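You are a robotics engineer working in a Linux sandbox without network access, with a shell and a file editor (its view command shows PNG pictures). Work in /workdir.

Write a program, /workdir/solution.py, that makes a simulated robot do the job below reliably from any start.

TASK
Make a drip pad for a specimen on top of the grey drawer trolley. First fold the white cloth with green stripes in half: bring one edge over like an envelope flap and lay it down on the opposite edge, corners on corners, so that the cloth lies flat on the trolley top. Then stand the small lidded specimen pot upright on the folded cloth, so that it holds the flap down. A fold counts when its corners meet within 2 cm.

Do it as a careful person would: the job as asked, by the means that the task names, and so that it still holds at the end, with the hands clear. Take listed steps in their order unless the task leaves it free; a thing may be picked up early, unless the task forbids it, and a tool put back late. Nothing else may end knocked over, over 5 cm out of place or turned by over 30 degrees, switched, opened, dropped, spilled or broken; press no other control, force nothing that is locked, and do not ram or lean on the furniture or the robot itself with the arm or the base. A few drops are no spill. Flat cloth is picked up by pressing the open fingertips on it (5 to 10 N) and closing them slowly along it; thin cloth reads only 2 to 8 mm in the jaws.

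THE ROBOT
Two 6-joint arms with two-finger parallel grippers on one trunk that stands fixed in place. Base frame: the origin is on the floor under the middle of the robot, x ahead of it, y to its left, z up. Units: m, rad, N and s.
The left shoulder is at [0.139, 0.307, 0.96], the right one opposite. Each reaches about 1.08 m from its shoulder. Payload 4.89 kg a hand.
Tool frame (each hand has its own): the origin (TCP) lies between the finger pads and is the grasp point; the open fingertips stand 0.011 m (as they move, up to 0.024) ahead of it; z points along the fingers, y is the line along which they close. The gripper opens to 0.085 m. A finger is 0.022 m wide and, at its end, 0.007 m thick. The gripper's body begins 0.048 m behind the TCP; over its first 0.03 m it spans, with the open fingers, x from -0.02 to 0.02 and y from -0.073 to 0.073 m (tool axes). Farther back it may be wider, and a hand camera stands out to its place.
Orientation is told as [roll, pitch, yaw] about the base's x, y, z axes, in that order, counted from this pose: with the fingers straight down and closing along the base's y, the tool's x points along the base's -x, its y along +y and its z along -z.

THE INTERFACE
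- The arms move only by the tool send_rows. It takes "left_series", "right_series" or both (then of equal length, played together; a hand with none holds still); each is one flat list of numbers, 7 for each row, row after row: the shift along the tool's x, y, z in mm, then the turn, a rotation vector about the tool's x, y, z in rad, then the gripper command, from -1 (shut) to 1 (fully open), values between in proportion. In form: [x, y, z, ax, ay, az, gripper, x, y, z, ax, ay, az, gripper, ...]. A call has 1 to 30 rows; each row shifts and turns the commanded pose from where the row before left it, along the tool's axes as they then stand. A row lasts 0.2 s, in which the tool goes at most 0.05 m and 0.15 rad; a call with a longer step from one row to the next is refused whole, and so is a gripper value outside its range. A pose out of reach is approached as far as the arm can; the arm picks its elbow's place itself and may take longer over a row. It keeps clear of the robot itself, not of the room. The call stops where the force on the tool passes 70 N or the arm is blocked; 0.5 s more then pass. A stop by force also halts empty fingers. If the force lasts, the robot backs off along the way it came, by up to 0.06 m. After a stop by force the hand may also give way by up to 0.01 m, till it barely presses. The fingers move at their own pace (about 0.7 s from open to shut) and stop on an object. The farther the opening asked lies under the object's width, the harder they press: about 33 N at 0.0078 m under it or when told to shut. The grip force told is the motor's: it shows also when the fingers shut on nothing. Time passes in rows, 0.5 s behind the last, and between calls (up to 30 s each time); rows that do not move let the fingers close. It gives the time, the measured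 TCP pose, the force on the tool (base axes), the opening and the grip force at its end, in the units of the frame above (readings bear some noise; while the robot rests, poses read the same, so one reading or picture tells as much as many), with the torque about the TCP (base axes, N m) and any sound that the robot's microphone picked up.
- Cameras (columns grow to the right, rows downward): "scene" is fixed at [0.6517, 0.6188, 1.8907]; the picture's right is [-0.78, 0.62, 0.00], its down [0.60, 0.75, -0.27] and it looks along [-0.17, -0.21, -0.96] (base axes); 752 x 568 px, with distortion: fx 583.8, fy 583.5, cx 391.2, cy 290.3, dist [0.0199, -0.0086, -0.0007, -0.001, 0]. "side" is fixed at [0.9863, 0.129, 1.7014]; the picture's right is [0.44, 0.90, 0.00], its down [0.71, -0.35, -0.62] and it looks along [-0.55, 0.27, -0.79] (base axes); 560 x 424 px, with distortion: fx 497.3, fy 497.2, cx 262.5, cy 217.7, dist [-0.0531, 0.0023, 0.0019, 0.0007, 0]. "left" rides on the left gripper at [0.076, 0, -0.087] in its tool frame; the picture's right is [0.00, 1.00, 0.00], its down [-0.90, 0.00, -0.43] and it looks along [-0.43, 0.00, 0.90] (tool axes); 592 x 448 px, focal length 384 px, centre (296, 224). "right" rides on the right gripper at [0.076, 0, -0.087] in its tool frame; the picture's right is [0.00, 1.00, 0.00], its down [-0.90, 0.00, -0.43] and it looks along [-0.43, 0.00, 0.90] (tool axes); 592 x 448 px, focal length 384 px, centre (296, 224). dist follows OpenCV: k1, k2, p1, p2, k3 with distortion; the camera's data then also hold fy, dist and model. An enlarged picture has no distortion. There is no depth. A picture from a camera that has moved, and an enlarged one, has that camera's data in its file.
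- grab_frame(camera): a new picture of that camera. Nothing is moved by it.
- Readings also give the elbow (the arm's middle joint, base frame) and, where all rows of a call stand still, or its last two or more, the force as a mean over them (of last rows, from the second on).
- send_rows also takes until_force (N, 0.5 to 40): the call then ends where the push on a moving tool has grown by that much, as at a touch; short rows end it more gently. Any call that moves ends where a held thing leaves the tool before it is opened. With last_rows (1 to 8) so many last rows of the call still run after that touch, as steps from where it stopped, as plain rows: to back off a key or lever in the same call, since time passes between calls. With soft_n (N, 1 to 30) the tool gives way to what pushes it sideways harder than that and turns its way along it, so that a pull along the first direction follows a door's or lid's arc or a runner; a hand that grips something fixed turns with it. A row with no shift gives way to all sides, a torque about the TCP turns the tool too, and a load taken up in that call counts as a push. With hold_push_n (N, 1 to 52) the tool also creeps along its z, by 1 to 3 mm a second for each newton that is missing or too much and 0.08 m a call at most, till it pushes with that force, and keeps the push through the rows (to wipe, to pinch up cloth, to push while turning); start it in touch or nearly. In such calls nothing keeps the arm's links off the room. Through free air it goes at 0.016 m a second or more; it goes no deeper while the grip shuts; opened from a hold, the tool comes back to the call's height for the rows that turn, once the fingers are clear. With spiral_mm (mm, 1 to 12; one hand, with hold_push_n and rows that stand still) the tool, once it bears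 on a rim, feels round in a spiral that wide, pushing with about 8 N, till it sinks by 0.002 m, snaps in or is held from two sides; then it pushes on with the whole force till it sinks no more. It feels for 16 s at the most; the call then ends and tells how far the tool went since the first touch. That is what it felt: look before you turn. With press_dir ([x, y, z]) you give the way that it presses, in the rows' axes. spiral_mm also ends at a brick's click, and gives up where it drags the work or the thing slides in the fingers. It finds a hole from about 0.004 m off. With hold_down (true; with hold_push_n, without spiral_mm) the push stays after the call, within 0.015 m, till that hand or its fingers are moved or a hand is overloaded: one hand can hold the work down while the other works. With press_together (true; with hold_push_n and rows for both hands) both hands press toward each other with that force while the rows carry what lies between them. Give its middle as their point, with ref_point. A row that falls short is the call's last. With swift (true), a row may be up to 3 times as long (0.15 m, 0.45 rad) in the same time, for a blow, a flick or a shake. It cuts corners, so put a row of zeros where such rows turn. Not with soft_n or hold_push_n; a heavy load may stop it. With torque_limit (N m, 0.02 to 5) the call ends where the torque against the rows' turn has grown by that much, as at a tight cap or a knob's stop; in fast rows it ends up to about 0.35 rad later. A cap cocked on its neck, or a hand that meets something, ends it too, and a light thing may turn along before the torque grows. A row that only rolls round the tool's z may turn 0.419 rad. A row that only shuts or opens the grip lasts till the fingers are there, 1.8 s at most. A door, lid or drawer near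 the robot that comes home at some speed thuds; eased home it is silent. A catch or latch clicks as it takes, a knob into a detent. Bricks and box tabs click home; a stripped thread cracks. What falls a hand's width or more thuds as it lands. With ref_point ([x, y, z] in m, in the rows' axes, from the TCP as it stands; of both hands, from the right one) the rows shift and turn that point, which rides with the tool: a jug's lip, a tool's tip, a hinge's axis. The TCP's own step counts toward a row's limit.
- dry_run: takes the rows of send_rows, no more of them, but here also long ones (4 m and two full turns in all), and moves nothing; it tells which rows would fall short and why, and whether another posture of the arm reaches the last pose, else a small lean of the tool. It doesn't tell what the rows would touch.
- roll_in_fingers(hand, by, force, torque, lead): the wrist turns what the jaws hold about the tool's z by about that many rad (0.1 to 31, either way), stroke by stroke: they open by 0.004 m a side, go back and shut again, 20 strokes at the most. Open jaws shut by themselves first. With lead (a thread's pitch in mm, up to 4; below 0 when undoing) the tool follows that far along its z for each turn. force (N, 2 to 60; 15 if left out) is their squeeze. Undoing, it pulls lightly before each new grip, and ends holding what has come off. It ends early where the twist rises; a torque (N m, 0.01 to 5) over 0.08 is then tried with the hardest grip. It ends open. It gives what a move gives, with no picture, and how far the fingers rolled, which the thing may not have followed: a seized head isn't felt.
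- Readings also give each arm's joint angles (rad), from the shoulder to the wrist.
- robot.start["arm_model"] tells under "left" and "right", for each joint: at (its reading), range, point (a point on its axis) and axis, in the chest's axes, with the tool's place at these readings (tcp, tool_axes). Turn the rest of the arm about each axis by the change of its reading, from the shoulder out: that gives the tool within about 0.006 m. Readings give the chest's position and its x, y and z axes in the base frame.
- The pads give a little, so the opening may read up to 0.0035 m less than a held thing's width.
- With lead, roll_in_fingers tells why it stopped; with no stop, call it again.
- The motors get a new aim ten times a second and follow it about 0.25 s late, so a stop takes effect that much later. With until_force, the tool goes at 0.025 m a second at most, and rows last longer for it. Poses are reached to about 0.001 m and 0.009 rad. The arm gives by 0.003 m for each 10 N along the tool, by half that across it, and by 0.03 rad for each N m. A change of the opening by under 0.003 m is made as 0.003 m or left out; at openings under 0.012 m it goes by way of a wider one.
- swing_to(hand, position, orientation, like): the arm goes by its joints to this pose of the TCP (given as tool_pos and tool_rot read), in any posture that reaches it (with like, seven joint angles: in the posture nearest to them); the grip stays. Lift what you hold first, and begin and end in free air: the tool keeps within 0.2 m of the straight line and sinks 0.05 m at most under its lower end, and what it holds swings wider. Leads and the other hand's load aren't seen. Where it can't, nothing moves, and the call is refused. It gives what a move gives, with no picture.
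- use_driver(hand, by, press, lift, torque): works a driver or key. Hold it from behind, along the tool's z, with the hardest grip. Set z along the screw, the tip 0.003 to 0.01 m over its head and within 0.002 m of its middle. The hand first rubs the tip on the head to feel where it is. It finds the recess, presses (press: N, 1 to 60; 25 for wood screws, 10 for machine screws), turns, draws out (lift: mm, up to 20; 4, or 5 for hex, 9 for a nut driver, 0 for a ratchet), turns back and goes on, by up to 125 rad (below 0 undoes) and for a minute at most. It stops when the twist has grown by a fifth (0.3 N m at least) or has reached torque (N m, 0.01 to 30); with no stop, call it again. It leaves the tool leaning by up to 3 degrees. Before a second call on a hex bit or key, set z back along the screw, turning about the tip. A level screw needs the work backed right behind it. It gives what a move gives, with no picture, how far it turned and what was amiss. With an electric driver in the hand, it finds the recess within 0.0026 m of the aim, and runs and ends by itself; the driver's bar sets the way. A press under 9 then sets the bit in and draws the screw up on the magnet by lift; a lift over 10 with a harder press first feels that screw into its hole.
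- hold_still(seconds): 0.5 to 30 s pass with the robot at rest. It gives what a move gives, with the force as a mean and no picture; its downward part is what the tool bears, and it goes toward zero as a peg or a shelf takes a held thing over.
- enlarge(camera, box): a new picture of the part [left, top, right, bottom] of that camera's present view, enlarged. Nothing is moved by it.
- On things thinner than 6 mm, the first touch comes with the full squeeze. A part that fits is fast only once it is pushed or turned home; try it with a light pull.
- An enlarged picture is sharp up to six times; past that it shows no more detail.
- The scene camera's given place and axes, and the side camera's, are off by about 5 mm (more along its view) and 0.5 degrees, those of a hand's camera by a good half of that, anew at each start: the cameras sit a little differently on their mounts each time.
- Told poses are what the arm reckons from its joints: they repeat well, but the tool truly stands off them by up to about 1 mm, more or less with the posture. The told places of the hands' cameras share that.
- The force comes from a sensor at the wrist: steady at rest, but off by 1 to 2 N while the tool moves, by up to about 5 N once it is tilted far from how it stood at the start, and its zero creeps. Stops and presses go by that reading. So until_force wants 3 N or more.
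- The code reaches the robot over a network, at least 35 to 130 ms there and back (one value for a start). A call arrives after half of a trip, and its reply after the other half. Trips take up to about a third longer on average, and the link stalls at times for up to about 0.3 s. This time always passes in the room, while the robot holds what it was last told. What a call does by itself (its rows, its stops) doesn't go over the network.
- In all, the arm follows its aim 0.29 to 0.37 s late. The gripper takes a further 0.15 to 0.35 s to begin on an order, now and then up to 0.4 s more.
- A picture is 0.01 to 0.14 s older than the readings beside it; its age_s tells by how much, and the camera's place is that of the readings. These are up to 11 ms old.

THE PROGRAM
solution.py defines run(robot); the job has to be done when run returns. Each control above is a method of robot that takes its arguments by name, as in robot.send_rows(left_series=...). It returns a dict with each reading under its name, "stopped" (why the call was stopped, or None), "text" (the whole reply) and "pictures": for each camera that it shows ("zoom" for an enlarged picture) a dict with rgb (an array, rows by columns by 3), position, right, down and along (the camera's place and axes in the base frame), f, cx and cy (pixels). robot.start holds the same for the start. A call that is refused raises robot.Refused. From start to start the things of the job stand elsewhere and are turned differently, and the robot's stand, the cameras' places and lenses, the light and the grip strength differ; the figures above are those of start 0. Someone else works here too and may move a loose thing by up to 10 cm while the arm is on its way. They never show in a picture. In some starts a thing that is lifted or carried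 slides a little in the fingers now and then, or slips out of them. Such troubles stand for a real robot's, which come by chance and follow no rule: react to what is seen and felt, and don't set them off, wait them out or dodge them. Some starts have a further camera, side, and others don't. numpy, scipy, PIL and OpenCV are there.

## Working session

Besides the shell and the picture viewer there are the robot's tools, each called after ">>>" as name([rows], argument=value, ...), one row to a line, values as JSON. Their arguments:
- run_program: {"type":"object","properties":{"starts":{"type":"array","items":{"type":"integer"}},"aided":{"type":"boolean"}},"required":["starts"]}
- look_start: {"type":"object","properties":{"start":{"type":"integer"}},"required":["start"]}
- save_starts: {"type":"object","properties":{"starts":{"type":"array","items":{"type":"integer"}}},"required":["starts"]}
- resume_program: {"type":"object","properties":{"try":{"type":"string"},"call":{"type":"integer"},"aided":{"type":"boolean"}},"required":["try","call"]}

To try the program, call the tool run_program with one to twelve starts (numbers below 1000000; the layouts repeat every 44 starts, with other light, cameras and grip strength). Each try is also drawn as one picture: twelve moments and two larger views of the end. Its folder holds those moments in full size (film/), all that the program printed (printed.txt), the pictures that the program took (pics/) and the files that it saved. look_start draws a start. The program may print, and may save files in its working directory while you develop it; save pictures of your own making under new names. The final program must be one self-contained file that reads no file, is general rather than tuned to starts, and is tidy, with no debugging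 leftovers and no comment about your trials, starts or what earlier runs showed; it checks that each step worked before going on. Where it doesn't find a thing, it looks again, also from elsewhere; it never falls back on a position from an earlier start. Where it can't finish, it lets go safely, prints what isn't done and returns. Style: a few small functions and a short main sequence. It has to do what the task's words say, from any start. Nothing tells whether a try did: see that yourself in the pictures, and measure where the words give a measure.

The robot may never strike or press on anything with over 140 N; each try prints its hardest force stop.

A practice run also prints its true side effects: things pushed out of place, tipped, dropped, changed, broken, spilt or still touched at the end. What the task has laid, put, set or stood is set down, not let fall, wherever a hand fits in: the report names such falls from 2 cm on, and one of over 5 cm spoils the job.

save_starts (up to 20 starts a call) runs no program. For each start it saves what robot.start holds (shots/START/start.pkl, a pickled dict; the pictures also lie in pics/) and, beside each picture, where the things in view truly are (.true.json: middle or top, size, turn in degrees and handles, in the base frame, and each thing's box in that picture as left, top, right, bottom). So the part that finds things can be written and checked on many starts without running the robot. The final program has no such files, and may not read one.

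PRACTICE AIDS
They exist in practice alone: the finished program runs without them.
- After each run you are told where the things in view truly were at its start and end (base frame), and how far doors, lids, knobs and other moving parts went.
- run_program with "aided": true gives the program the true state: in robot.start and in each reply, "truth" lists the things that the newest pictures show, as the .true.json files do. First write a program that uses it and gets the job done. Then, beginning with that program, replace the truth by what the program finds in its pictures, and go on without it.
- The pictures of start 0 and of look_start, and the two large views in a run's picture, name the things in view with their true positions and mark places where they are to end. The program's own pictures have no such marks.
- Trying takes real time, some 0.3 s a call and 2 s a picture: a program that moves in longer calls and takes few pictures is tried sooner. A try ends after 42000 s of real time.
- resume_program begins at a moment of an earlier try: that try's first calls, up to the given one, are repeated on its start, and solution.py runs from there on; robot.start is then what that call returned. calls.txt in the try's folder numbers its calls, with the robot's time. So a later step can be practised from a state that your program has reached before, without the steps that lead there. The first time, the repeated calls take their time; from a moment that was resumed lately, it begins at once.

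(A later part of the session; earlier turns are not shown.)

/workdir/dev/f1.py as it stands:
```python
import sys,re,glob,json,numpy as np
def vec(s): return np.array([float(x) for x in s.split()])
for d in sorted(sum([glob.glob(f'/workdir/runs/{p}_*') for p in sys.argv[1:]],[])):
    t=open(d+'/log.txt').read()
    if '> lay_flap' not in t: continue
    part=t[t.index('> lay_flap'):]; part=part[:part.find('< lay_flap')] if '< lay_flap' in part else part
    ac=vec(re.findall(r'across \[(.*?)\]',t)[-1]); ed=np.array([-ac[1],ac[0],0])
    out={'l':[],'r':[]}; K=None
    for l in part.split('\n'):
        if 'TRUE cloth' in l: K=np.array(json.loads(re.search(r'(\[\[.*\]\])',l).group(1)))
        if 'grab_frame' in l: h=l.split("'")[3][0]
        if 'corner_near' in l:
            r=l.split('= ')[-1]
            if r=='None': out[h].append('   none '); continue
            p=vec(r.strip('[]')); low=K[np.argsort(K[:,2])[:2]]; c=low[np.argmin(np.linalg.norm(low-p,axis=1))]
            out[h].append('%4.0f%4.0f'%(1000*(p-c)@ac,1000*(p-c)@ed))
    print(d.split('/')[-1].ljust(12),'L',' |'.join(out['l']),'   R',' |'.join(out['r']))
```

```bash
cd /workdir && python3 dev/f1.py 022; for s in 88 18; do echo == $s; grep -v "pinch_spot\|grab_frame" runs/022_start$s/log.txt | cut -c1-170 | sed -n '/< touch_corners/,/< check_fold/p' | sed 's/corner_near.*= /seen /' | uniq; done
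```

```text
022_start10  L   -5   1 |  -3   0 |  -1   1 |  -2   3    R   -2   0 |   0   1 |   1   1 |   1  -0
022_start106 L    1   1 |   1   3 |   0   3 |   1   3    R   -2   1 |  -1   0 |  -1   0 |  -1   0
022_start18  L    1   3 |   1   2 |   1   2 |   1   2    R   -6   0 |  -4  -1 |  -3   0 |  -2  -1
022_start26  L   -1   0 |   0   0 |   1  -1 |   0   0    R    1  -3 |  -0  -4 |  -0  -4 |  -0  -5
022_start44  L   -0  -4 |  -0  -4 |   none  |  -1  -5    R   -2  -1 |  -1  -1 |  -1  -1 |  -2  -1
022_start62  L    6  -1 |   3  -0 |   1  -0 |   3   1    R   -1  -3 |  -1  -4 |  -1  -4 |  -1  -5
022_start68  L   -0  -3 |  -1  -2 |  -1  -2 |  -1  -2    R   -2   5 |  -2   4 |  -1   4 |  -1   2
022_start86  L   -0  -1 |  -0  -1 |  -1  -1 |  -1  -1    R   -1  -2 |  -1  -1 |  -0  -1 |  -0  -1
022_start88  L    5   1 |   4  -2 |   1  -3 |   none     R    2   2 |   2   1 |   1   1 |   1  -1
== 88
    < touch_corners  = True
    #13 t=18.6 hold_push_n=7 L [0.797 0.485 0.916] ln0 F[-0. -0.  6.] w30.0 el1.30 R [0.601 0.285 0.916] ln4 F[-2. -1.  7.] w30.4 el1.17
    #14 t=25.7 hold_push_n=7 L [0.797 0.485 0.916] ln0 F[ 0. -0.  6.] w2.4 el1.30 R [0.6   0.286 0.917] ln4 F[-1. -0.  8.] w2.0 el1.17
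    #15 t=27.4  L [0.79  0.492 0.953] ln0 F[-0. -0. -0.] w2.0 el1.31 R [0.594 0.292 0.956] ln21 F[-0. -0. -2.] w2.0 el1.25
  < pick_up_edge  = {l:[0.797 0.485 0.917], r:[0.6   0.286 0.917]}
  > lay_flap
    #16 t=29.4  L [0.842 0.44  1.047] ln7 F[-1. -0. -0.] w2.0 el1.31 R [0.645 0.241 1.05 ] ln24 F[ 0. -0.  0.] w2.0 el1.28
    #17 t=31.7  L [0.796 0.486 1.017] ln0 F[ 1. -1. -0.] w2.0 el1.31 R [0.598 0.287 1.02 ] ln23 F[ 0. -2.  0.] w2.0 el1.27
          TRUE cloth [[0.489, 0.358, 0.917], [0.601, 0.281, 1.014], [0.801, 0.489, 1.017], [0.702, 0.575, 0.917]] top 1.031 open 0.57
    < seen [0.698 0.578 0.917]
    < seen [0.486 0.358 0.917]
    #20 t=34.0  L [0.751 0.51  0.998] ln0 F[0. 0. 0.] w2.0 el1.34 R [0.557 0.309 1.003] ln22 F[ 0. -1. -0.] w2.0 el1.27
          TRUE cloth [[0.489, 0.358, 0.917], [0.559, 0.301, 0.996], [0.756, 0.514, 0.998], [0.702, 0.574, 0.917]] top 1.013 open 0.51
    < seen [0.701 0.578 0.917]
          TRUE cloth [[0.489, 0.358, 0.917], [0.56, 0.301, 0.996], [0.756, 0.513, 0.997], [0.702, 0.574, 0.917]] top 1.013 open 0.51
    < seen [0.487 0.359 0.917]
    #23 t=36.3  L [0.724 0.537 0.967] ln0 F[-0. -1.  0.] w2.0 el1.34 R [0.529 0.337 0.971] ln21 F[-0. -1. -0.] w2.0 el1.26
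          TRUE cloth [[0.488, 0.358, 0.917], [0.531, 0.33, 0.965], [0.729, 0.541, 0.967], [0.702, 0.574, 0.917]] top 0.981 open 0.49
    < seen [0.703 0.577 0.917]
    < seen [0.487 0.358 0.917]
    #26 t=38.2  L [0.713 0.548 0.942] ln0 F[ 0. -1.  1.] w2.0 el1.34 R [0.517 0.348 0.946] ln20 F[-0. -0.  1.] w2.0 el1.25
          TRUE cloth [[0.487, 0.359, 0.917], [0.518, 0.341, 0.939], [0.718, 0.552, 0.942], [0.702, 0.574, 0.917]] top 0.955 open 0.48
    < seen None
    < seen [0.487 0.36  0.917]
    #29 t=39.9  L [0.707 0.555 0.93 ] ln0 F[ 0. -1.  0.] w2.0 el1.34 R [0.512 0.354 0.933] ln20 F[ 0. -1. -0.] w2.0 el1.24
    #30 t=41.2  L [0.707 0.555 0.93 ] ln0 F[ 0. -0.  0.] w16.4 el1.34 R [0.512 0.354 0.933] ln20 F[-0. -1. -0.] w15.9 el1.24
    #31 t=42.6  L [0.693 0.569 0.938] ln0 F[ 0. -0.  0.] w15.9 el1.35 R [0.496 0.369 0.942] ln22 F[-1. -1. -1.] w15.9 el1.24
    #32 t=44.1  L [0.692 0.569 0.967] ln0 F[ 0. -0. -1.] w15.9 el1.35 R [0.497 0.368 0.97 ] ln23 F[-0. -1. -1.] w15.9 el1.25
  < lay_flap  = None
  > smooth_flap
    #33 t=45.4  L [0.721 0.541 0.957] ln0 F[ 0. -0. -0.] w0.0 el1.34 R [0.525 0.341 0.961] ln21 F[-1. -2. -1.] w0.0 el1.25
    #34 t=46.7  L [0.717 0.544 0.929] ln0 F[-0. -0.  0.] w0.0 el1.34 R [0.522 0.345 0.932] ln19 F[-1. -1.  0.] w0.0 el1.24
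    #35 t=48.2  L [0.703 0.558 0.922] ln0 F[ 0. -0.  0.] w0.0 el1.34 R [0.508 0.358 0.925] ln20 F[-0. -2. -0.] w0.0 el1.24
    #36 t=50.2  L [0.679 0.582 0.921] ln0 F[ 0. -0.  0.] w0.0 el1.35 R [0.483 0.381 0.925] ln22 F[-0. -1. -1.] w0.0 el1.24
    #37 t=51.3  L [0.68  0.581 0.956] ln0 F[ 0.  0. -0.] w0.0 el1.36 R [0.485 0.381 0.961] ln24 F[-0. -2. -1.] w0.0 el1.25
  < smooth_flap  = None
  > check_fold
    #38 t=53.2  L [0.794 0.47  1.017] ln0 F[ 0. -0. -0.] w85.3 el1.32 R [0.598 0.27  1.021] ln22 F[ 0. -2. -0.] w84.8 el1.28
          TRUE cloth [[0.486, 0.363, 0.917], [0.487, 0.362, 0.925], [0.686, 0.582, 0.924], [0.704, 0.574, 0.916]] top 0.93 open 0.53
    < seen [0.68 0.59 0.92]
    < seen [0.808 0.487 0.92 ]
    < seen [0.483 0.368 0.92 ]
    < seen [0.594 0.265 0.92 ]
  < check_fold  = [0.641 0.427 0.917]
== 18
    < touch_corners  = True
    #13 t=19.4 hold_push_n=7 L [ 0.483 -0.472  0.921] ln26 F[-1.  1.  5.] w29.6 el1.14 R [ 0.674 -0.66   0.915] ln0 F[-1.  1.  8.] w30.4 el1.34
    #14 t=31.4 hold_push_n=7 L [ 0.484 -0.473  0.922] ln26 F[-1. -0.  6.] w2.1 el1.14 R [ 0.674 -0.66   0.916] ln0 F[-1.  1.  8.] w2.5 el1.34
    #15 t=33.2  L [ 0.477 -0.48   0.958] ln30 F[-1.  1.  0.] w2.1 el1.17 R [ 0.667 -0.667  0.954] ln0 F[-0.  0.  0.] w2.5 el1.35
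  < pick_up_edge  = {l:[ 0.484 -0.473  0.917], r:[ 0.674 -0.66   0.917]}
  > lay_flap
    #16 t=35.3  L [ 0.525 -0.433  1.047] ln30 F[-1.  1.  0.] w2.1 el1.20 R [ 0.715 -0.62   1.041] ln0 F[-0. -0. -0.] w2.5 el1.34
    #17 t=37.3  L [ 0.48  -0.479  1.018] ln31 F[-1.  1.  0.] w2.1 el1.17 R [ 0.67  -0.665  1.014] ln0 F[ 0. -0.  0.] w2.5 el1.35
          TRUE cloth [[0.462, -0.47, 1.013], [0.368, -0.576, 0.918], [0.59, -0.783, 0.917], [0.679, -0.674, 1.014]] top 1.023 open 0.63
    < seen [ 0.369 -0.579  0.917]
    < seen [ 0.594 -0.779  0.917]
    #20 t=39.8  L [ 0.44  -0.531  1.001] ln36 F[-0.  1.  1.] w2.1 el1.13 R [ 0.639 -0.709  0.996] ln0 F[-0.  0.  0.] w2.5 el1.36
          TRUE cloth [[0.422, -0.523, 0.996], [0.368, -0.576, 0.918], [0.59, -0.783, 0.917], [0.647, -0.717, 0.996]] top 1.005 open 0.54
    < seen [ 0.369 -0.578  0.917]
          TRUE cloth [[0.422, -0.523, 0.996], [0.368, -0.576, 0.918], [0.59, -0.783, 0.917], [0.648, -0.717, 0.996]] top 1.005 open 0.54
    < seen [ 0.592 -0.78   0.917]
    #23 t=42.2  L [ 0.414 -0.561  0.972] ln39 F[-1.  1.  1.] w2.1 el1.11 R [ 0.614 -0.738  0.966] ln0 F[-0.  0. -0.] w2.5 el1.36
          TRUE cloth [[0.396, -0.552, 0.966], [0.368, -0.576, 0.918], [0.59, -0.783, 0.917], [0.623, -0.746, 0.966]] top 0.975 open 0.52
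    < seen [ 0.369 -0.578  0.917]
    < seen [ 0.592 -0.781  0.917]
    #26 t=44.1  L [ 0.403 -0.572  0.947] ln40 F[-1.  1.  1.] w2.1 el1.10 R [ 0.601 -0.751  0.942] ln0 F[-0.  0.  0.] w2.5 el1.35
          TRUE cloth [[0.385, -0.564, 0.942], [0.368, -0.576, 0.918], [0.588, -0.785, 0.917], [0.61, -0.759, 0.942]] top 0.951 open 0.51
    < seen [ 0.369 -0.578  0.917]
    < seen [ 0.589 -0.783  0.917]
    #29 t=45.9  L [ 0.399 -0.577  0.936] ln40 F[-1.  1.  1.] w2.1 el1.09 R [ 0.596 -0.756  0.93 ] ln0 F[ 0. -0.  0.] w2.5 el1.35
    #30 t=47.2  L [ 0.399 -0.577  0.935] ln40 F[-2.  1.  1.] w16.0 el1.09 R [ 0.596 -0.756  0.93 ] ln0 F[ 0. -0.  0.] w16.3 el1.35
    #31 t=48.6  L [ 0.385 -0.592  0.944] ln45 F[-1.  1.  1.] w16.0 el1.09 R [ 0.583 -0.772  0.939] ln0 F[0. 0. 0.] w16.3 el1.36
    #32 t=50.2  L [ 0.384 -0.593  0.973] ln46 F[-1.  1.  0.] w16.0 el1.09 R [ 0.582 -0.772  0.967] ln0 F[0. 0. 0.] w16.3 el1.36
  < lay_flap  = None
  > smooth_flap
    #33 t=51.6  L [ 0.412 -0.563  0.963] ln39 F[-1.  1.  1.] w0.0 el1.11 R [ 0.609 -0.743  0.957] ln0 F[0. 0. 1.] w0.0 el1.36
    #34 t=53.0  L [ 0.408 -0.568  0.935] ln38 F[-1.  1.  1.] w0.0 el1.09 R [ 0.606 -0.746  0.929] ln0 F[0. 0. 1.] w0.0 el1.35
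    #35 t=54.5  L [ 0.395 -0.582  0.928] ln41 F[-1.  1.  1.] w0.0 el1.08 R [ 0.592 -0.761  0.922] ln0 F[0. 0. 1.] w0.0 el1.35
    #36 t=56.5  L [ 0.372 -0.606  0.927] ln48 F[-1.  2.  1.] w0.0 el1.07 R [ 0.57  -0.786  0.922] ln0 F[-0. -0.  0.] w0.0 el1.35
    #37 t=57.7  L [ 0.373 -0.606  0.964] ln50 F[-2.  1.  1.] w0.0 el1.08 R [ 0.57  -0.785  0.957] ln0 F[-0.  0.  0.] w0.0 el1.36
  < smooth_flap  = None
  > check_fold
    #38 t=60.6  L [ 0.476 -0.493  1.017] ln31 F[-1.  1.  1.] w85.1 el1.15 R [ 0.673 -0.672  1.013] ln0 F[0. 0. 0.] w85.1 el1.35
          TRUE cloth [[0.351, -0.602, 0.923], [0.354, -0.592, 0.918], [0.572, -0.803, 0.917], [0.579, -0.796, 0.928]] top 0.931 open 0.52
    < seen [ 0.35 -0.61  0.92]
    < seen [ 0.454 -0.496  0.92 ]
    < seen [ 0.581 -0.798  0.92 ]
    < seen [ 0.681 -0.7    0.92 ]
  < check_fold  = [ 0.517 -0.651  0.917]
```

```bash
cd /workdir && cat dev/main.py
```

```text
"""Fold the striped cloth in half with both hands, then stand the specimen pot on it.

Lengths are in metres, in the base frame. A pose is (fingertip position, tool axes as columns).
"""
import contextlib

import cv2
import numpy as np
from scipy.spatial import cKDTree
from scipy.spatial.transform import Rotation

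HANDS = ("left", "right")
UP = np.array([0.0, 0.0, 1.0])
SIDE = {"left": 1, "right": -1}
BASE = {hand: np.array([0.06, 0.42 * SIDE[hand], 0.96]) for hand in HANDS}
WRIST_TO_TIP, WRIST_LINK, WRIST_OFFSET = 0.266, 0.1, 0.1335
EASY_STRETCH, FULL_STRETCH = 0.725, 0.805  # shoulder to wrist; an easy stretch keeps the elbow high
FINGERTIP, HALF_FINGER, OPEN, CAMERA_TO_FINGERS = 0.024, 0.011, 0.085, 0.11

WORK_HEIGHT = 0.9  # only aims the first look; the top's height is then measured
POT_HEIGHT, LID_WIDTH, GRIP_HEIGHT = 0.069, 0.058, 0.061
PINCH_OPENING, PINCH_BITE, PINCH_INSET = 0.03, 0.022, 0.012
HEM = 0.021  # the pinched hem unrolls by this much when it is let go
CORNER_GAP = 0.02
# The held edge's way down: (distance before the far edge, height), as shares of the cloth's length.
# It is low enough to keep the flap taut, so that the bend only ever rolls toward the middle.
DESCENT = (0.46, 0.325), (0.28, 0.265), (0.15, 0.165), (0.093, 0.083)


class Unfinished(Exception):
    """A step could not be done."""


def unit(v):
    return v / np.linalg.norm(v)


def level(v):
    return v * [1, 1, 0]


def apart(a, b):
    return np.linalg.norm(level(a - b))


# ---------------------------------------------------------------- moving

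def tool_axes(camera_side, lean=np.zeros(3)):
    """Fingers down with the camera on that side, then leaning by |lean| rad toward lean."""
    x = unit(level(camera_side))
    return Rotation.from_rotvec(np.cross(lean, UP)).as_matrix() @ np.column_stack([x, np.cross(-UP, x), -UP])


def dip(axes):
    """How far a leaning fingertip's lower corner lies under its middle."""
    return HALF_FINGER * abs(axes[2, 0])


def posture(hand, tip, fingers=-UP):
    """The arm's heading and its stretch, with the fingertips at tip and pointing that way."""
    wrist = tip - WRIST_TO_TIP * fingers - BASE[hand]
    bearing = np.arctan2(wrist[1], wrist[0]) + SIDE[hand] * np.arcsin(min(1, WRIST_OFFSET / np.hypot(*wrist[:2])))
    heading = np.array([np.cos(bearing), np.sin(bearing), 0])
    wrist -= WRIST_LINK * unit(np.cross(fingers, np.cross(UP, heading)))
    return heading, np.hypot(wrist @ heading, wrist[2])


def lean_for(hand, tip, along=None, stretch=EASY_STRETCH):
    """The least lean that reaches tip: away from the shoulder, or along a given line."""
    away = level(tip - BASE[hand])
    away[0] = min(away[0], 2.5 * (tip[0] - 0.36))  # a wrist that reaches across must stay clear of the other shoulder
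    away = unit(away) if along is None else along * np.copysign(1, along @ away)
    for angle in np.arange(0, 0.9, 0.01):
        allowed = np.interp(angle, [0.4, 0.55], [stretch, FULL_STRETCH])
        if posture(hand, tip, np.sin(angle) * away - np.cos(angle) * UP)[1] < allowed:
            break
    return angle * away


class Arms:
    """Both arms, moved to absolute poses."""

    def __init__(self, robot):
        self.robot, self.now = robot, robot.start
        self.opening = dict.fromkeys(HANDS, OPEN)
        self.mount = {hand: [mount_error(robot.start["pictures"][hand])] for hand in HANDS}

    def pose(self, hand):
        axes = Rotation.from_euler("xyz", self.now[hand + "_tool_rot"]).as_matrix() @ np.diag([-1, 1, -1])
        return self.now[hand + "_tool_pos"] + FINGERTIP * axes[:, 2], axes

    def tip(self, hand):
        return self.pose(hand)[0]

    def width(self, hand):
        return self.now[hand + "_gripper_width"]

    def look(self, camera):
        pic = self.robot.grab_frame(camera=camera)["pictures"][camera]
        if camera in HANDS:
            self.mount[camera].append(mount_error(pic))
            pic["position"] = pic["position"] + np.median(self.mount[camera]) * np.array(pic["right"])
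        return pic

    def series(self, paths):
        """The rows that lead each hand from where it is through its list of poses."""
        series = {}
        for hand, path in paths.items():
            rows = []
            for (tip, axes), (new_tip, new_axes) in zip([self.pose(hand)] + path, path):
                shift = new_tip - tip - FINGERTIP * (new_axes - axes)[:, 2]
                turn = Rotation.from_matrix(axes.T @ new_axes).as_rotvec()
                rows += [*(1000 * shift @ axes), *turn, 2 * self.opening[hand] / OPEN - 1]
            series[hand + "_series"] = [float(value) for value in rows]
        return series

    def can_follow(self, paths):
        return "every row is in reach" in self.robot.dry_run(**self.series(paths))["text"]

    def move(self, goals, step=0.04, **how):
        """Go straight to the goals. False if a touch asked for, or a lost grip, ended the move."""
        ways = {}
        for hand, (goal, goal_axes) in goals.items():
            tip, axes = self.pose(hand)
            ways[hand] = tip, axes, goal - tip, Rotation.from_matrix(axes.T @ goal_axes).as_rotvec()
        rows = max(max(np.linalg.norm(shift) / step, np.linalg.norm(turn) / 0.13) for _, _, shift, turn in ways.values())
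        shares = np.linspace(0, 1, min(int(rows) + 1, 30) + 1)[1:]
        paths = {hand: [(tip + s * shift, axes @ Rotation.from_rotvec(s * turn).as_matrix()) for s in shares]
                 for hand, (tip, axes, shift, turn) in ways.items()}
        self.now = self.robot.send_rows(**self.series(paths), **how)
        stopped = self.now["stopped"] or ""
        if "as much as was asked" in stopped or "left the tool" in stopped:
            return False
        if stopped or any(np.linalg.norm(self.tip(hand) - goals[hand][0]) > 0.015 for hand in goals):
            raise Unfinished("an arm did not get where it had to go. " + stopped)
        return True

    def shift(self, hands, by, **how):
        return self.move({hand: (self.tip(hand) + by, self.pose(hand)[1]) for hand in hands}, **how)

    def jaws(self, hands, opening, rows=1, **how):
        """Open or close on the spot, in so many even steps."""
        series = {}
        for hand in hands:
            steps = np.linspace(self.opening[hand], opening, rows + 1)[1:]
            series[hand + "_series"] = [value for step in steps for value in [0.0] * 6 + [float(2 * step / OPEN - 1)]]
            self.opening[hand] = opening
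        self.now = self.robot.send_rows(**series, **how)

    def park(self, hands, top):
        """Up and back in front of the own shoulder, with open jaws."""
        self.opening.update(dict.fromkeys(hands, OPEN))
        self.move({hand: (np.array([0.42, 0.33 * SIDE[hand], top + 0.3]), tool_axes(np.array([-1, 0, 0]))) for hand in hands})

    def view(self, hand, spot, height=0.34, back=0.25):
        """A picture of spot from above and before it, in which it lies clear of the fingers."""
        away = unit(level(spot - BASE[hand]))
        distance = np.clip(apart(spot, BASE[hand]) - back, 0.35, 0.7)
        tip = level(BASE[hand]) + distance * away + (spot[2] + height) * UP
        lean = np.arctan2((spot - tip) @ away + 0.1, height + 0.09) - 0.3
        self.move({hand: (tip, tool_axes(-away, lean * away))})
        return self.look(hand)


# ---------------------------------------------------------------- seeing

def on_plane(pic, pixels, z):
    """Where the rays through these pixels (column, row) meet the level plane at height z."""
    lens = np.array([[pic["f"], 0, pic["cx"]], [0, pic.get("fy", pic["f"]), pic["cy"]], [0, 0, 1]])
    xy = cv2.undistortPoints(np.float64(pixels).reshape(-1, 1, 2), lens, np.float64(pic.get("dist", [0] * 5)))[:, 0]
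    rays = xy[:, :1] * pic["right"] + xy[:, 1:] * pic["down"] + pic["along"]
    return pic["position"] + rays * (z - pic["position"][2]) / np.minimum(rays[:, 2:], -0.05)


def mount_error(pic):
    """How far a hand's camera sits to the right of its told place, from the line that mirrors the two fingers."""
    band = np.float32(pic["rgb"][int(pic["cy"]) + 65:int(pic["cy"]) + 95]).mean(axis=2)
    edges = np.diff(np.log(cv2.GaussianBlur(band, (0, 0), 1.5) + 8), axis=1)
    mirrored = -sum(np.convolve(line, line) for line in edges)
    errors = (pic["cx"] - (np.arange(len(mirrored)) + 1) / 2) * CAMERA_TO_FINGERS / pic["f"]
    return errors[np.argmax(np.where(abs(errors) < 0.012, mirrored, 0))]


def pixels_of(mask):
    return np.argwhere(mask)[:, ::-1]


def colours(pic, blur):
    """Log ratios red/green and green/blue, less the colour cast, and brightness as a share of white."""
    rgb = cv2.GaussianBlur(np.float32(pic["rgb"]), (0, 0), blur) + 4
    light = rgb.mean(axis=2) / np.percentile(rgb.mean(axis=2), 95)
    ratios = -np.diff(np.log(rgb), axis=2)
    ratios -= np.median(ratios[light > 0.6], axis=0)
    return ratios[..., 0], ratios[..., 1], light


def dimmest_white(pic, z):
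    """How dark white may look: a hand close above it casts a deep shadow."""
    return np.interp(pic["position"][2] - z, [0.12, 0.35], [0.35, 0.6])


def stripe_mask(pic, z):
    """The largest group of green stripes on white; None if there is none."""
    redness, yellowness, light = colours(pic, 0.8)
    green = np.minimum(-redness, yellowness)
    on_white = cv2.morphologyEx(light, cv2.MORPH_CLOSE, np.ones((61, 61))) > dimmest_white(pic, z) - 0.05
    mask = (green > 0.04 / np.clip(light, 0.1, 0.7)) & (green > 0.4 * cv2.dilate(green, np.ones((7, 7)))) & on_white
    _, labels, stats, _ = cv2.connectedComponentsWithStats(np.uint8(mask))
    mask &= stats[labels, cv2.CC_STAT_AREA] >= 25
    if mask.sum() < 200:
        return None
    points = on_plane(pic, pixels_of(mask), z)[:, :2]
    cells = tuple(np.clip(np.int32((points - np.median(points, axis=0)) / 0.005) + 100, 0, 199).T)
    grid = np.zeros((200, 200), np.uint8)
    grid[cells] = 1
    group = cv2.connectedComponents(cv2.dilate(grid, cv2.getStructuringElement(cv2.MORPH_ELLIPSE, (13, 13))))[1][cells]
    mask[mask] = group == np.bincount(group).argmax()
    return mask


def cloth_points(pic, z):
    """The cloth as points on the plane at z: its stripes and their white, which is warmer than the top."""
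    stripes = stripe_mask(pic, z)
    if stripes is None:
        return None
    redness, yellowness, light = colours(pic, 1.3)
    plane = on_plane(pic, pixels_of(np.ones_like(stripes)), z).reshape(*stripes.shape, 3)
    off_stripe = cKDTree(plane[stripes][::5]).query(plane, distance_upper_bound=0.08)[0]
    bright = light > dimmest_white(pic, z)
    between = cv2.fillConvexPoly(np.zeros(stripes.shape, np.uint8), cv2.convexHull(np.int32(pixels_of(stripes))), 1) > 0
    white, around = between & bright & (off_stripe > 0.006), ~between & bright & (off_stripe < 0.08)
    if white.any() and around.any():
        limit = (np.median(yellowness[white]) + np.percentile(yellowness[around], 25)) / 2
        warm = bright & (yellowness > limit) & (redness < np.median(redness[white]) + 0.012) & (off_stripe < 0.055)
        warm = cv2.morphologyEx(np.uint8(warm | stripes), cv2.MORPH_OPEN, np.ones((5, 5)))
        labels = cv2.connectedComponents(cv2.erode(warm, np.ones((3, 3))) | stripes)[1]
        stripes = np.isin(labels, labels[stripes])
    return plane[stripes]


def plane_height(pic, other):
    """The height at which the stripes of two pictures coincide; None if one shows none."""
    masks = [stripe_mask(p, WORK_HEIGHT) for p in (pic, other)]
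    if any(mask is None for mask in masks):
        return None
    pixels = [pixels_of(mask)[::max(1, mask.sum() // 1500)] for mask in masks]

    def misfit(z):
        a, b = on_plane(pic, pixels[0], z), on_plane(other, pixels[1], z)
        return sum(np.minimum(cKDTree(p).query(q)[0], 0.04).mean() for p, q in ((a, b), (b, a)))
    return min(WORK_HEIGHT + np.arange(-0.25, 0.15, 0.004), key=misfit)


def outline(points):
    """The cloth's four corners, in order round it."""
    box = np.column_stack([cv2.boxPoints(cv2.minAreaRect(np.float32(points[:, :2]))), np.zeros(4)])
    return np.array([points[np.argmax(points @ (unit(box[i] - box[i - 1]) + unit(box[i] - box[i - 3])))] for i in range(4)])


def corner_near(points, expected, toward, within):
    """The cloth's corner that points toward there; None unless it lies that near the expected place."""
    if points is None:
        return None
    near = points[np.linalg.norm(level(points - expected), axis=1) < within + 0.03]
    corner = near[np.argmax(near @ toward)] if len(near) else None
    return corner if corner is not None and apart(corner, expected) < within else None


def pot_in(pic, top):
    """The middle of the upright pot's foot, found from the far half of its orange lid; None if not seen."""
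    redness, yellowness, light = colours(pic, 0.8)
    orange = (redness > 0.18) & (redness < 0.9) & (yellowness > 0.03) & (yellowness < 1.2 * redness) & (light > 0.25)
    orange = cv2.morphologyEx(np.uint8(orange), cv2.MORPH_OPEN, np.ones((5, 5)))
    for rim in sorted(cv2.findContours(orange, cv2.RETR_EXTERNAL, cv2.CHAIN_APPROX_NONE)[0], key=len, reverse=True):
        points = on_plane(pic, rim, top + POT_HEIGHT)
        depth = points @ unit(level(points.mean(axis=0) - pic["position"]))
        far = points[depth > depth.max() - 0.55 * LID_WIDTH, :2]
        middle = np.linalg.lstsq(np.column_stack([2 * far, np.ones(len(far))]), (far ** 2).sum(axis=1), rcond=None)[0][:2]
        radii = np.linalg.norm(far - middle, axis=1)
        if abs(2 * radii.mean() / LID_WIDTH - 1) < 0.12 and radii.std() < 0.0015:
            return np.array([*middle, top])
    return None


# ---------------------------------------------------------------- the cloth

def nearest_hand(*spots):
    return min(HANDS, key=lambda hand: max(apart(spot, BASE[hand]) for spot in spots))


def glimpses(arms, top):
    """Pictures to search: from every camera as it stands, then from the hands looking round."""
    for camera in sorted(arms.robot.start["pictures"], key=HANDS.count):
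        yield arms.look(camera)
    for hand in HANDS:
        arms.park(HANDS, top)
        yield arms.look("scene")
        for bearing in SIDE[hand] * np.array([-0.5, 0.1]):
            yield arms.view(hand, level(BASE[hand]) + [0.8 * np.cos(bearing), 0.8 * np.sin(bearing), top])


def find_cloth(arms):
    """The four corners of the cloth lying open, and the height that they were seen from."""
    for glimpse in glimpses(arms, WORK_HEIGHT):
        points = cloth_points(glimpse, WORK_HEIGHT)
        if points is None:
            continue
        middle = outline(points).mean(axis=0)
        hand = nearest_hand(middle)
        arms.park([other for other in HANDS if other != hand], middle[2])
        pic = arms.view(hand, middle)
        top = plane_height(pic, glimpse)
        if top is None:
            continue
        corners = outline(cloth_points(pic, top))
        sides = np.linalg.norm(corners - np.roll(corners, 1, axis=0), axis=1)
        if sides.min() > 0.15 and np.abs(sides[:2] - sides[2:]).max() < 0.03:
            return corners, pic["position"][2]
    raise Unfinished("the cloth was not found lying open.")


class Fold:
    """The fold that takes two corners, one in each hand, across to the opposite ones."""

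    def __init__(self, left, right, middle):
        edge, span = unit(left - right), 2 * middle - left - right
        self.top, self.shear = middle[2], span @ edge
        self.length, self.across = apart(span, self.shear * edge), unit(span - self.shear * edge)
        self.corner = {"left": left, "right": right}
        self.outward = {hand: SIDE[hand] * edge for hand in HANDS}
        # Lifting the edge draws the far edge nearer; it is drawn till the hands reach it upright.
        for self.draw in np.linspace(0, self.length / 2, 7):
            ends = {hand: self.spot(hand) + (self.length - self.draw) * self.across + 0.02 * UP for hand in HANDS}
            if not any(lean_for(hand, ends[hand]).any() for hand in HANDS):
                break
        # A wrist cannot roll so far that its camera faces straight away from the shoulder.
        facing = {hand: max(posture(hand, tip)[0] @ self.outward[hand] for tip in (self.spot(hand), ends[hand])) for hand in HANDS}
        self.camera = {hand: self.outward[hand] * (1 if facing[hand] < 0.9 else -1) for hand in HANDS}
        self.paths = {hand: [self.pose(hand, self.spot(hand) + 0.1 * UP), self.pinch_pose(hand, self.spot(hand)),
                             self.pose(hand, self.spot(hand) + self.crest()), self.pose(hand, ends[hand])] for hand in HANDS}
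        # The pinch needs reach to spare, as the corners are only roughly known yet.
        spare = {hand: self.spot(hand) + 0.02 * unit(level(self.spot(hand) - BASE[hand])) for hand in HANDS}
        pinch_lean = max(np.linalg.norm(self.pinch_lean(hand, spare[hand])) for hand in HANDS)
        end_lean = max(np.linalg.norm(lean_for(hand, ends[hand])) for hand in HANDS)
        self.cost = 3 * pinch_lean + end_lean + 0.5 * (1 - edge[1]) - 0.1 * self.across[0]

    def spot(self, hand):
        """Where the fingertips stand to pinch beside the corner; leaning ones pinch with their lower corners."""
        spot = self.corner[hand] - PINCH_INSET * self.outward[hand]
        lean = self.pinch_lean(hand, spot)
        return spot + HALF_FINGER * lean / max(np.linalg.norm(lean), 0.15)

    def crest(self):
        """The held edge's shift at its highest."""
        return (0.3 * self.length - self.draw) * self.across + 0.42 * self.length * UP

    def pose(self, hand, tip):
        axes = tool_axes(self.camera[hand], lean_for(hand, tip))
        return tip + dip(axes) * UP, axes

    def pinch_lean(self, hand, tip):
        """The jaws close across the edge, so they may only lean along it."""
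        return lean_for(hand, tip, self.outward[hand], FULL_STRETCH)

    def pinch_pose(self, hand, tip):
        return tip, tool_axes(self.camera[hand], self.pinch_lean(hand, tip))


def plan_fold(arms, corners):
    """The easiest fold that both arms can carry out."""
    folds = [Fold(corners[i], corners[(i + way) % 4], corners.mean(axis=0)) for i in range(4) for way in (1, -1)]
    for fold in sorted(folds, key=lambda fold: fold.cost):
        if fold.outward["left"][1] > -0.2 and arms.can_follow(fold.paths):
            return fold
    raise Unfinished("the two hands cannot reach any edge of the cloth.")


def carry(arms, fold, tips, step=0.015):
    """Move both hands' fingertips. False if the cloth left them on the way."""
    return arms.move({hand: fold.pose(hand, tips[hand]) for hand in HANDS}, step=step)


def pinch_spot(arms, hand, fold):
    """Where this hand's fingertips must stand to straddle the edge beside its corner; None if not seen."""
    outward, points = fold.outward[hand], cloth_points(arms.look(hand), fold.top)
    corner = corner_near(points, fold.corner[hand], outward - fold.across, 0.04)
    if corner is None:
        return None
    fold.corner[hand] = corner
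    return fold.spot(hand) + (PINCH_BITE - PINCH_OPENING / 2) * fold.across


def touch_corners(arms, fold):
    """Set the fingertips down across the edge at both corners, which tells the top's height. True if they stand right."""
    arms.opening.update(dict.fromkeys(HANDS, PINCH_OPENING))
    carry(arms, fold, {hand: fold.spot(hand) + 0.1 * UP for hand in HANDS}, step=0.04)
    spots = {hand: pinch_spot(arms, hand, fold) for hand in HANDS}
    for height in (0.045, 0.012, 0.012):
        if any(spot is None for spot in spots.values()):
            break
        arms.move({hand: fold.pinch_pose(hand, spots[hand] + height * UP) for hand in HANDS}, step=0.02)
        if arms.shift(HANDS, -(height + 0.04) * UP, step=0.005, until_force=3):
            break
        fold.top = min(tip[2] - dip(axes) for tip, axes in map(arms.pose, HANDS)) + 0.001
        spots = {hand: pinch_spot(arms, hand, fold) for hand in HANDS}
        if all(spots[hand] is not None and abs((spots[hand] - arms.tip(hand)) @ fold.across) < 0.003
               and apart(spots[hand], arms.tip(hand)) < 0.006 for hand in HANDS):
            return True
        arms.shift(HANDS, 0.012 * UP)
    return False


def holds_cloth(arms):
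    return min(arms.width(hand) for hand in HANDS) > 0.0011


def pick_up_edge(arms, fold):
    """Pinch both corners and lift them a little. Returns where they were taken, or None with empty hands."""
    if touch_corners(arms, fold):
        arms.jaws(HANDS, PINCH_OPENING, rows=3, hold_push_n=7)
        arms.jaws(HANDS, 0, rows=3, hold_push_n=7)
        taken = {hand: level(arms.tip(hand)) + fold.top * UP for hand in HANDS}
        lifted = {hand: taken[hand] + 0.04 * UP + 0.01 * fold.across for hand in HANDS}
        if holds_cloth(arms) and carry(arms, fold, lifted, step=0.01) and holds_cloth(arms):
            return taken
        carry(arms, fold, {hand: taken[hand] + 0.006 * UP for hand in HANDS})
        arms.jaws(HANDS, PINCH_OPENING)
    carry(arms, fold, {hand: arms.tip(hand) + 0.1 * UP for hand in HANDS}, step=0.03)
    return None


def hover(arms, fold, short, height, step):
    """Move the hands so far short of the far corners and so high above them, as far apart as they pinched."""
    edge = unit(fold.far["left"] - fold.far["right"])
    across = unit(fold.across - (fold.across @ edge) * edge)
    middle = (fold.far["left"] + fold.far["right"]) / 2 - short * across + height * UP
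    return carry(arms, fold, {hand: middle + fold.along[hand] * edge for hand in HANDS}, step)


def lay_flap(arms, fold, taken):
    """Bring the held edge over, steering by the far corners, and let go."""
    edge, middle = fold.outward["left"], (fold.corner["left"] + fold.corner["right"]) / 2
    fold.far = {hand: fold.corner[hand] + (fold.length - fold.draw) * fold.across + fold.shear * edge for hand in HANDS}
    # The corners of a skewed cloth meet best if the flap keeps part of the skew.
    fold.along = {hand: (taken[hand] - middle) @ edge - 0.6 * fold.shear for hand in HANDS}
    held = carry(arms, fold, {hand: taken[hand] + fold.crest() for hand in HANDS}, step=0.02)
    sightings = {hand: [] for hand in HANDS}
    for (short, height), within in zip(fold.length * np.array(DESCENT), (0.05, 0.04, 0.025, 0.025)):
        if not (held and hover(arms, fold, short, height, step=0.012) and holds_cloth(arms)):
            raise Unfinished("a corner slipped out of the fingers.")
        for hand in HANDS:
            points = cloth_points(arms.look(hand), fold.top)
            seen = corner_near(points, fold.far[hand], fold.outward[hand] + fold.across, within)
            if seen is not None:
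                sightings[hand].append(seen)
                fold.far[hand] = np.median(sightings[hand][-3:], axis=0)
    hover(arms, fold, HEM, 0.013, step=0.012)
    arms.jaws(HANDS, 0.016)
    for height in 0.021, 0.05:
        hover(arms, fold, 0, height, step=0.008)


def smooth_flap(arms, fold):
    """Stroke the pinched corners flat with shut fingertips, just clear of the two layers."""
    arms.opening.update(dict.fromkeys(HANDS, 0))
    for short, height, step in (0.04, 0.04, 0.015), (0.035, 0.012, 0.012), (0.015, 0.005, 0.006), (-0.018, 0.004, 0.006), (-0.018, 0.04, 0.02):
        hover(arms, fold, short, height, step)


def check_fold(arms, fold):
    """Draw back and see at both ends that the flap neither juts out nor stops short. Returns the pad's middle."""
    arms.opening.update(dict.fromkeys(HANDS, OPEN))
    hover(arms, fold, *fold.length * np.array(DESCENT[0]), step=0.03)
    ends = []
    for hand, far in fold.far.items():
        points = cloth_points(arms.look(hand), fold.top + 0.003)
        tip = corner_near(points, far, fold.outward[hand] + fold.across, 0.08)
        bend = corner_near(points, far - fold.length / 2 * fold.across, fold.outward[hand] - fold.across, 0.08)
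        if tip is None or bend is None:
            raise Unfinished("the folded cloth's ends were not found.")
        gap = max(apart(tip, far), abs(2 * apart(tip, bend) - fold.length))
        print(f"The {hand} corners meet within about {1000 * gap:.0f} mm.")
        ends += [tip, bend]
    return level(np.mean(ends, axis=0)) + fold.top * UP


def fold_cloth(arms):
    """Fold the cloth in half and return the middle of the pad."""
    for _ in range(5):
        corners, eye = find_cloth(arms)
        fold = plan_fold(arms, corners)
        taken = pick_up_edge(arms, fold)
        if taken:
            fold.length *= (eye - fold.top) / (eye - corners[0, 2])
            lay_flap(arms, fold, taken)
            smooth_flap(arms, fold)
            return check_fold(arms, fold)
        arms.park(HANDS, fold.top)
    raise Unfinished("the cloth's corners could not be picked up.")


# ---------------------------------------------------------------- the pot

def find_pot(arms, pad):
    for glimpse in glimpses(arms, pad[2]):
        pot = pot_in(glimpse, pad[2])
        if pot is not None and apart(pot, pad) < 0.5:
            return pot
    raise Unfinished("the pot was not found standing upright.")


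def grip_pot(arms, hand, pot, axes):
    """Take the pot by its lid, so that the fingertips stay above the trolley's rail. True if it is held."""
    grip = GRIP_HEIGHT * UP + FINGERTIP * axes[:, 2]
    for _ in range(3):
        arms.move({hand: (pot + grip - 0.085 * axes[:, 2], axes)})
        seen = pot_in(arms.look(hand), pot[2])
        if seen is None:
            return False
        pot, moved = seen, apart(seen, pot)
        if moved < 0.004:
            break
    if not arms.move({hand: (pot + grip, axes)}, step=0.005, until_force=5):
        return False
    arms.jaws([hand], LID_WIDTH - 0.008, rows=2)
    return abs(arms.width(hand) - LID_WIDTH) < 0.005


def move_pot(arms, pot, pad):
    """Carry the pot low over to the pad, set it down by touch and draw the hand back."""
    hand = nearest_hand(pot, pad)
    farther = max((pot, pad), key=lambda spot: apart(spot, BASE[hand])) + 0.08 * UP
    axes = tool_axes(BASE[hand] - farther, lean_for(hand, farther, stretch=0.79))
    arms.park([other for other in HANDS if other != hand], pad[2])
    arms.move({hand: (arms.tip(hand) + max(0, pad[2] + 0.13 - arms.tip(hand)[2]) * UP, arms.pose(hand)[1])})
    if grip_pot(arms, hand, pot, axes) and arms.shift([hand], 0.025 * UP, step=0.008) \
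            and arms.shift([hand], level(pad + FINGERTIP * axes[:, 2] - arms.tip(hand)), step=0.012):
        arms.shift([hand], -0.035 * UP, step=0.003, until_force=3)
    arms.jaws([hand], OPEN)
    arms.shift([hand], -0.095 * axes[:, 2], step=0.015)
    return hand


def stand_pot(arms, pad):
    """Stand the pot in the middle of the pad, and see that it stands there."""
    pot = find_pot(arms, pad)
    for _ in range(12):
        pot = pot_in(arms.look(move_pot(arms, pot, pad)), pad[2])
        if pot is None:
            pot = find_pot(arms, pad)
        if apart(pot, pad) < 0.025:
            return
    raise Unfinished("the pot is not standing on the folded cloth.")


def let_go(arms):
    """Set down whatever is held, open the jaws and lift the hands clear."""
    holding = [hand for hand in HANDS if arms.width(hand) > arms.opening[hand] + 0.001]
    if holding:
        arms.shift(holding, -0.15 * UP, step=0.005, until_force=3)
        arms.jaws(holding, OPEN)
    arms.shift(HANDS, 0.1 * UP)


def run(robot):
    arms = Arms(robot)
    try:
        pad = fold_cloth(arms)
        stand_pot(arms, pad)
        arms.park(HANDS, pad[2])
        print("The pot stands on the folded cloth.")
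    except (Unfinished, robot.Refused) as trouble:
        print("Not done:", trouble)
        with contextlib.suppress(Unfinished, robot.Refused):
            let_go(arms)
```

```bash
cd /workdir && cat dev/dbg.py; cat dev/sum.py; ls runs | tail -20
```

```text
# ================================================================ dev wrapper
import functools as _ft, traceback as _tb
np.set_printoptions(precision=3, suppress=True, linewidth=220)
_log = open("log.txt", "w")
_state = {"arms": None, "depth": 0}
def _w(*a):
    print("  " * _state["depth"] + " ".join(str(x) for x in a), file=_log, flush=True)
def _short(v):
    if isinstance(v, Arms): return ""
    if isinstance(v, Fold): return f"corners {_short(v.corner)} across {v.across} len {v.length:.3f} shear {v.shear:.4f} draw {v.draw:.3f} cost {v.cost:.2f} in {[h for h in HANDS if v.camera[h] @ v.outward[h] < 0]}"
    if isinstance(v, dict) and "rgb" in v: return "<pic>"
    if isinstance(v, dict): return "{" + ", ".join(f"{k[0]}:{_short(x)}" for k, x in v.items()) + "}"
    if isinstance(v, np.ndarray): return f"<{v.shape}>" if v.size > 12 or v.shape == (3, 3) else str(v).replace("\n", "")
    if isinstance(v, (tuple, list)): return "(" + ", ".join(_short(x) for x in v) + ")"
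    if isinstance(v, (float, np.floating)): return f"{v:.4f}"
    return str(v)
def _trace(name, args=False):
    f = globals().get(name)
    if f is None: return
    @_ft.wraps(f)
    def g(*a, **k):
        if not args: _w(">", name)
        _state["depth"] += 1
        try: r = f(*a, **k)
        finally: _state["depth"] -= 1
        _w("<", name, _short(a[1:]) if args else "", "=", _short(r))
        return r
    globals()[name] = g
for _n in ("find_cloth plan_fold touch_corners pick_up_edge lay_flap fold_gaps find_pot grip_pot move_pot stand_pot "
           "check_fold unfold let_go fold_cloth clear_cloth check_pad smooth_flap pad_shape slide_corner").split(): _trace(_n)
for _n in "plane_height outline corner_near pot_in".split(): _trace(_n, True)
_trace("pinch_spot")
class _Spy:
    def __init__(s, r): s.r, s.start, s.Refused, s.n, s.k, s.last = r, r.start, r.Refused, 0, 0, {}
    def truth(s, z):
        for t in z.get("truth") or []:
            if t["name"] == "cleaning cloth": txt = f"cloth {np.array(t['own_corners']).round(3).tolist()} top {t['top_z']} open {t['lies_open']}"
            elif t["name"] == "urine pot": txt = f"pot {t['centre']} tilt {t.get('tilt')} {t.get('tilt_deg', '')}"
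            else: continue
            if s.last.get(t["name"]) != txt: _w("      TRUE", txt)
            s.last[t["name"]] = txt
    def __getattr__(s, name):
        f = getattr(s.r, name)
        def g(**k):
            s.n += 1
            try: z = f(**k)
            except Exception as e:
                _w(f"#{s.n}", name, "REFUSED", e); raise
            if name in ("send_rows", "hold_still", "swing_to"):
                t = f"#{s.n} t={z['clock']:.1f} " + " ".join(f"{a}={b}" for a, b in k.items() if "series" not in a)
                for h in HANDS:
                    if h + "_series" in k or name != "send_rows":
                        ax = Rotation.from_euler("xyz", z[h + "_tool_rot"]).as_matrix() @ np.diag([-1, 1, -1])
                        t += f" {h[0].upper()} {np.array(z[h + '_tool_pos']) + FINGERTIP * ax[:, 2]} ln{np.degrees(np.arccos(min(1, -ax[2, 2]))):.0f} F{np.array(z[h + '_ft_force']).round(0)} w{1000 * z[h + '_gripper_width']:.1f} el{z[h + '_elbow'][2]:.2f}"
                if z["stopped"]: t += " STOP " + z["stopped"][:70]
                for key in ("leant", "would meet", "fell short", "thud", "sound", "heard"):
                    if key in z["text"]: i = z["text"].index(key); t += " TEXT[" + z["text"][max(0, i - 40):i + 80].replace("\n", " ") + "]"
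                _w(t)
            elif name == "dry_run": _w(f"#{s.n} dry", z["text"][:200].replace("\n", " "))
            else:
                _w(f"#{s.n}", name, k); s.truth(z)
            return z
        return g
_run = run
def run(robot):
    spy = _Spy(robot); spy.truth(robot.start)
    try: _run(spy)
    except Exception:
        _w(_tb.format_exc()); raise
    if "truth" in robot.start: spy.grab_frame(camera="scene")
"""Summary of runs from log.txt (aided)."""
import sys,re,glob,json,numpy as np
for d in sorted(glob.glob(f'/workdir/runs/{sys.argv[1]}_*')):
    t=open(d+'/log.txt').read(); s=d.split('_')[-1]
    C=re.findall(r'TRUE cloth (\[\[.*\]\]) top (\S+)',t); P=re.findall(r'TRUE pot (\[.*?\]) tilt (\S+)',t)
    if C:
        K=np.array(json.loads(C[-1][0])); g=min([(np.linalg.norm(K[0]-K[3]),np.linalg.norm(K[1]-K[2])),(np.linalg.norm(K[0]-K[1]),np.linalg.norm(K[3]-K[2]))],key=max)
        s+=f' gaps {1000*g[0]:.0f},{1000*g[1]:.0f} top {C[-1][1]} pots {[p[0]+"t"+p[1] for p in P]}'
    s+=f" pinches {t.count('> pick_up_edge')} pot tries {t.count('> move_pot')} minelbow {min(map(float,re.findall(r' el(\S+)',t)))}"
    print(s, ' | '.join(l.strip().replace('corners meet within about ','') for l in open(d+'/printed.txt')))
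    for l in t.split('\n'):
        if 'TEXT[' in l or 'REFUSED' in l or ('STOP' in l and 'changed by as' not in l and 'changed by a' not in l) or 'Traceback' in l: print('     ',l.strip()[:330])
017_start18
018_start0
018_start18
018_start23
018_start44
018_start62
018_start67
019_start18
020_start6
021_start6
022_start10
022_start106
022_start18
022_start21
022_start26
022_start44
022_start62
022_start68
022_start86
022_start88
```

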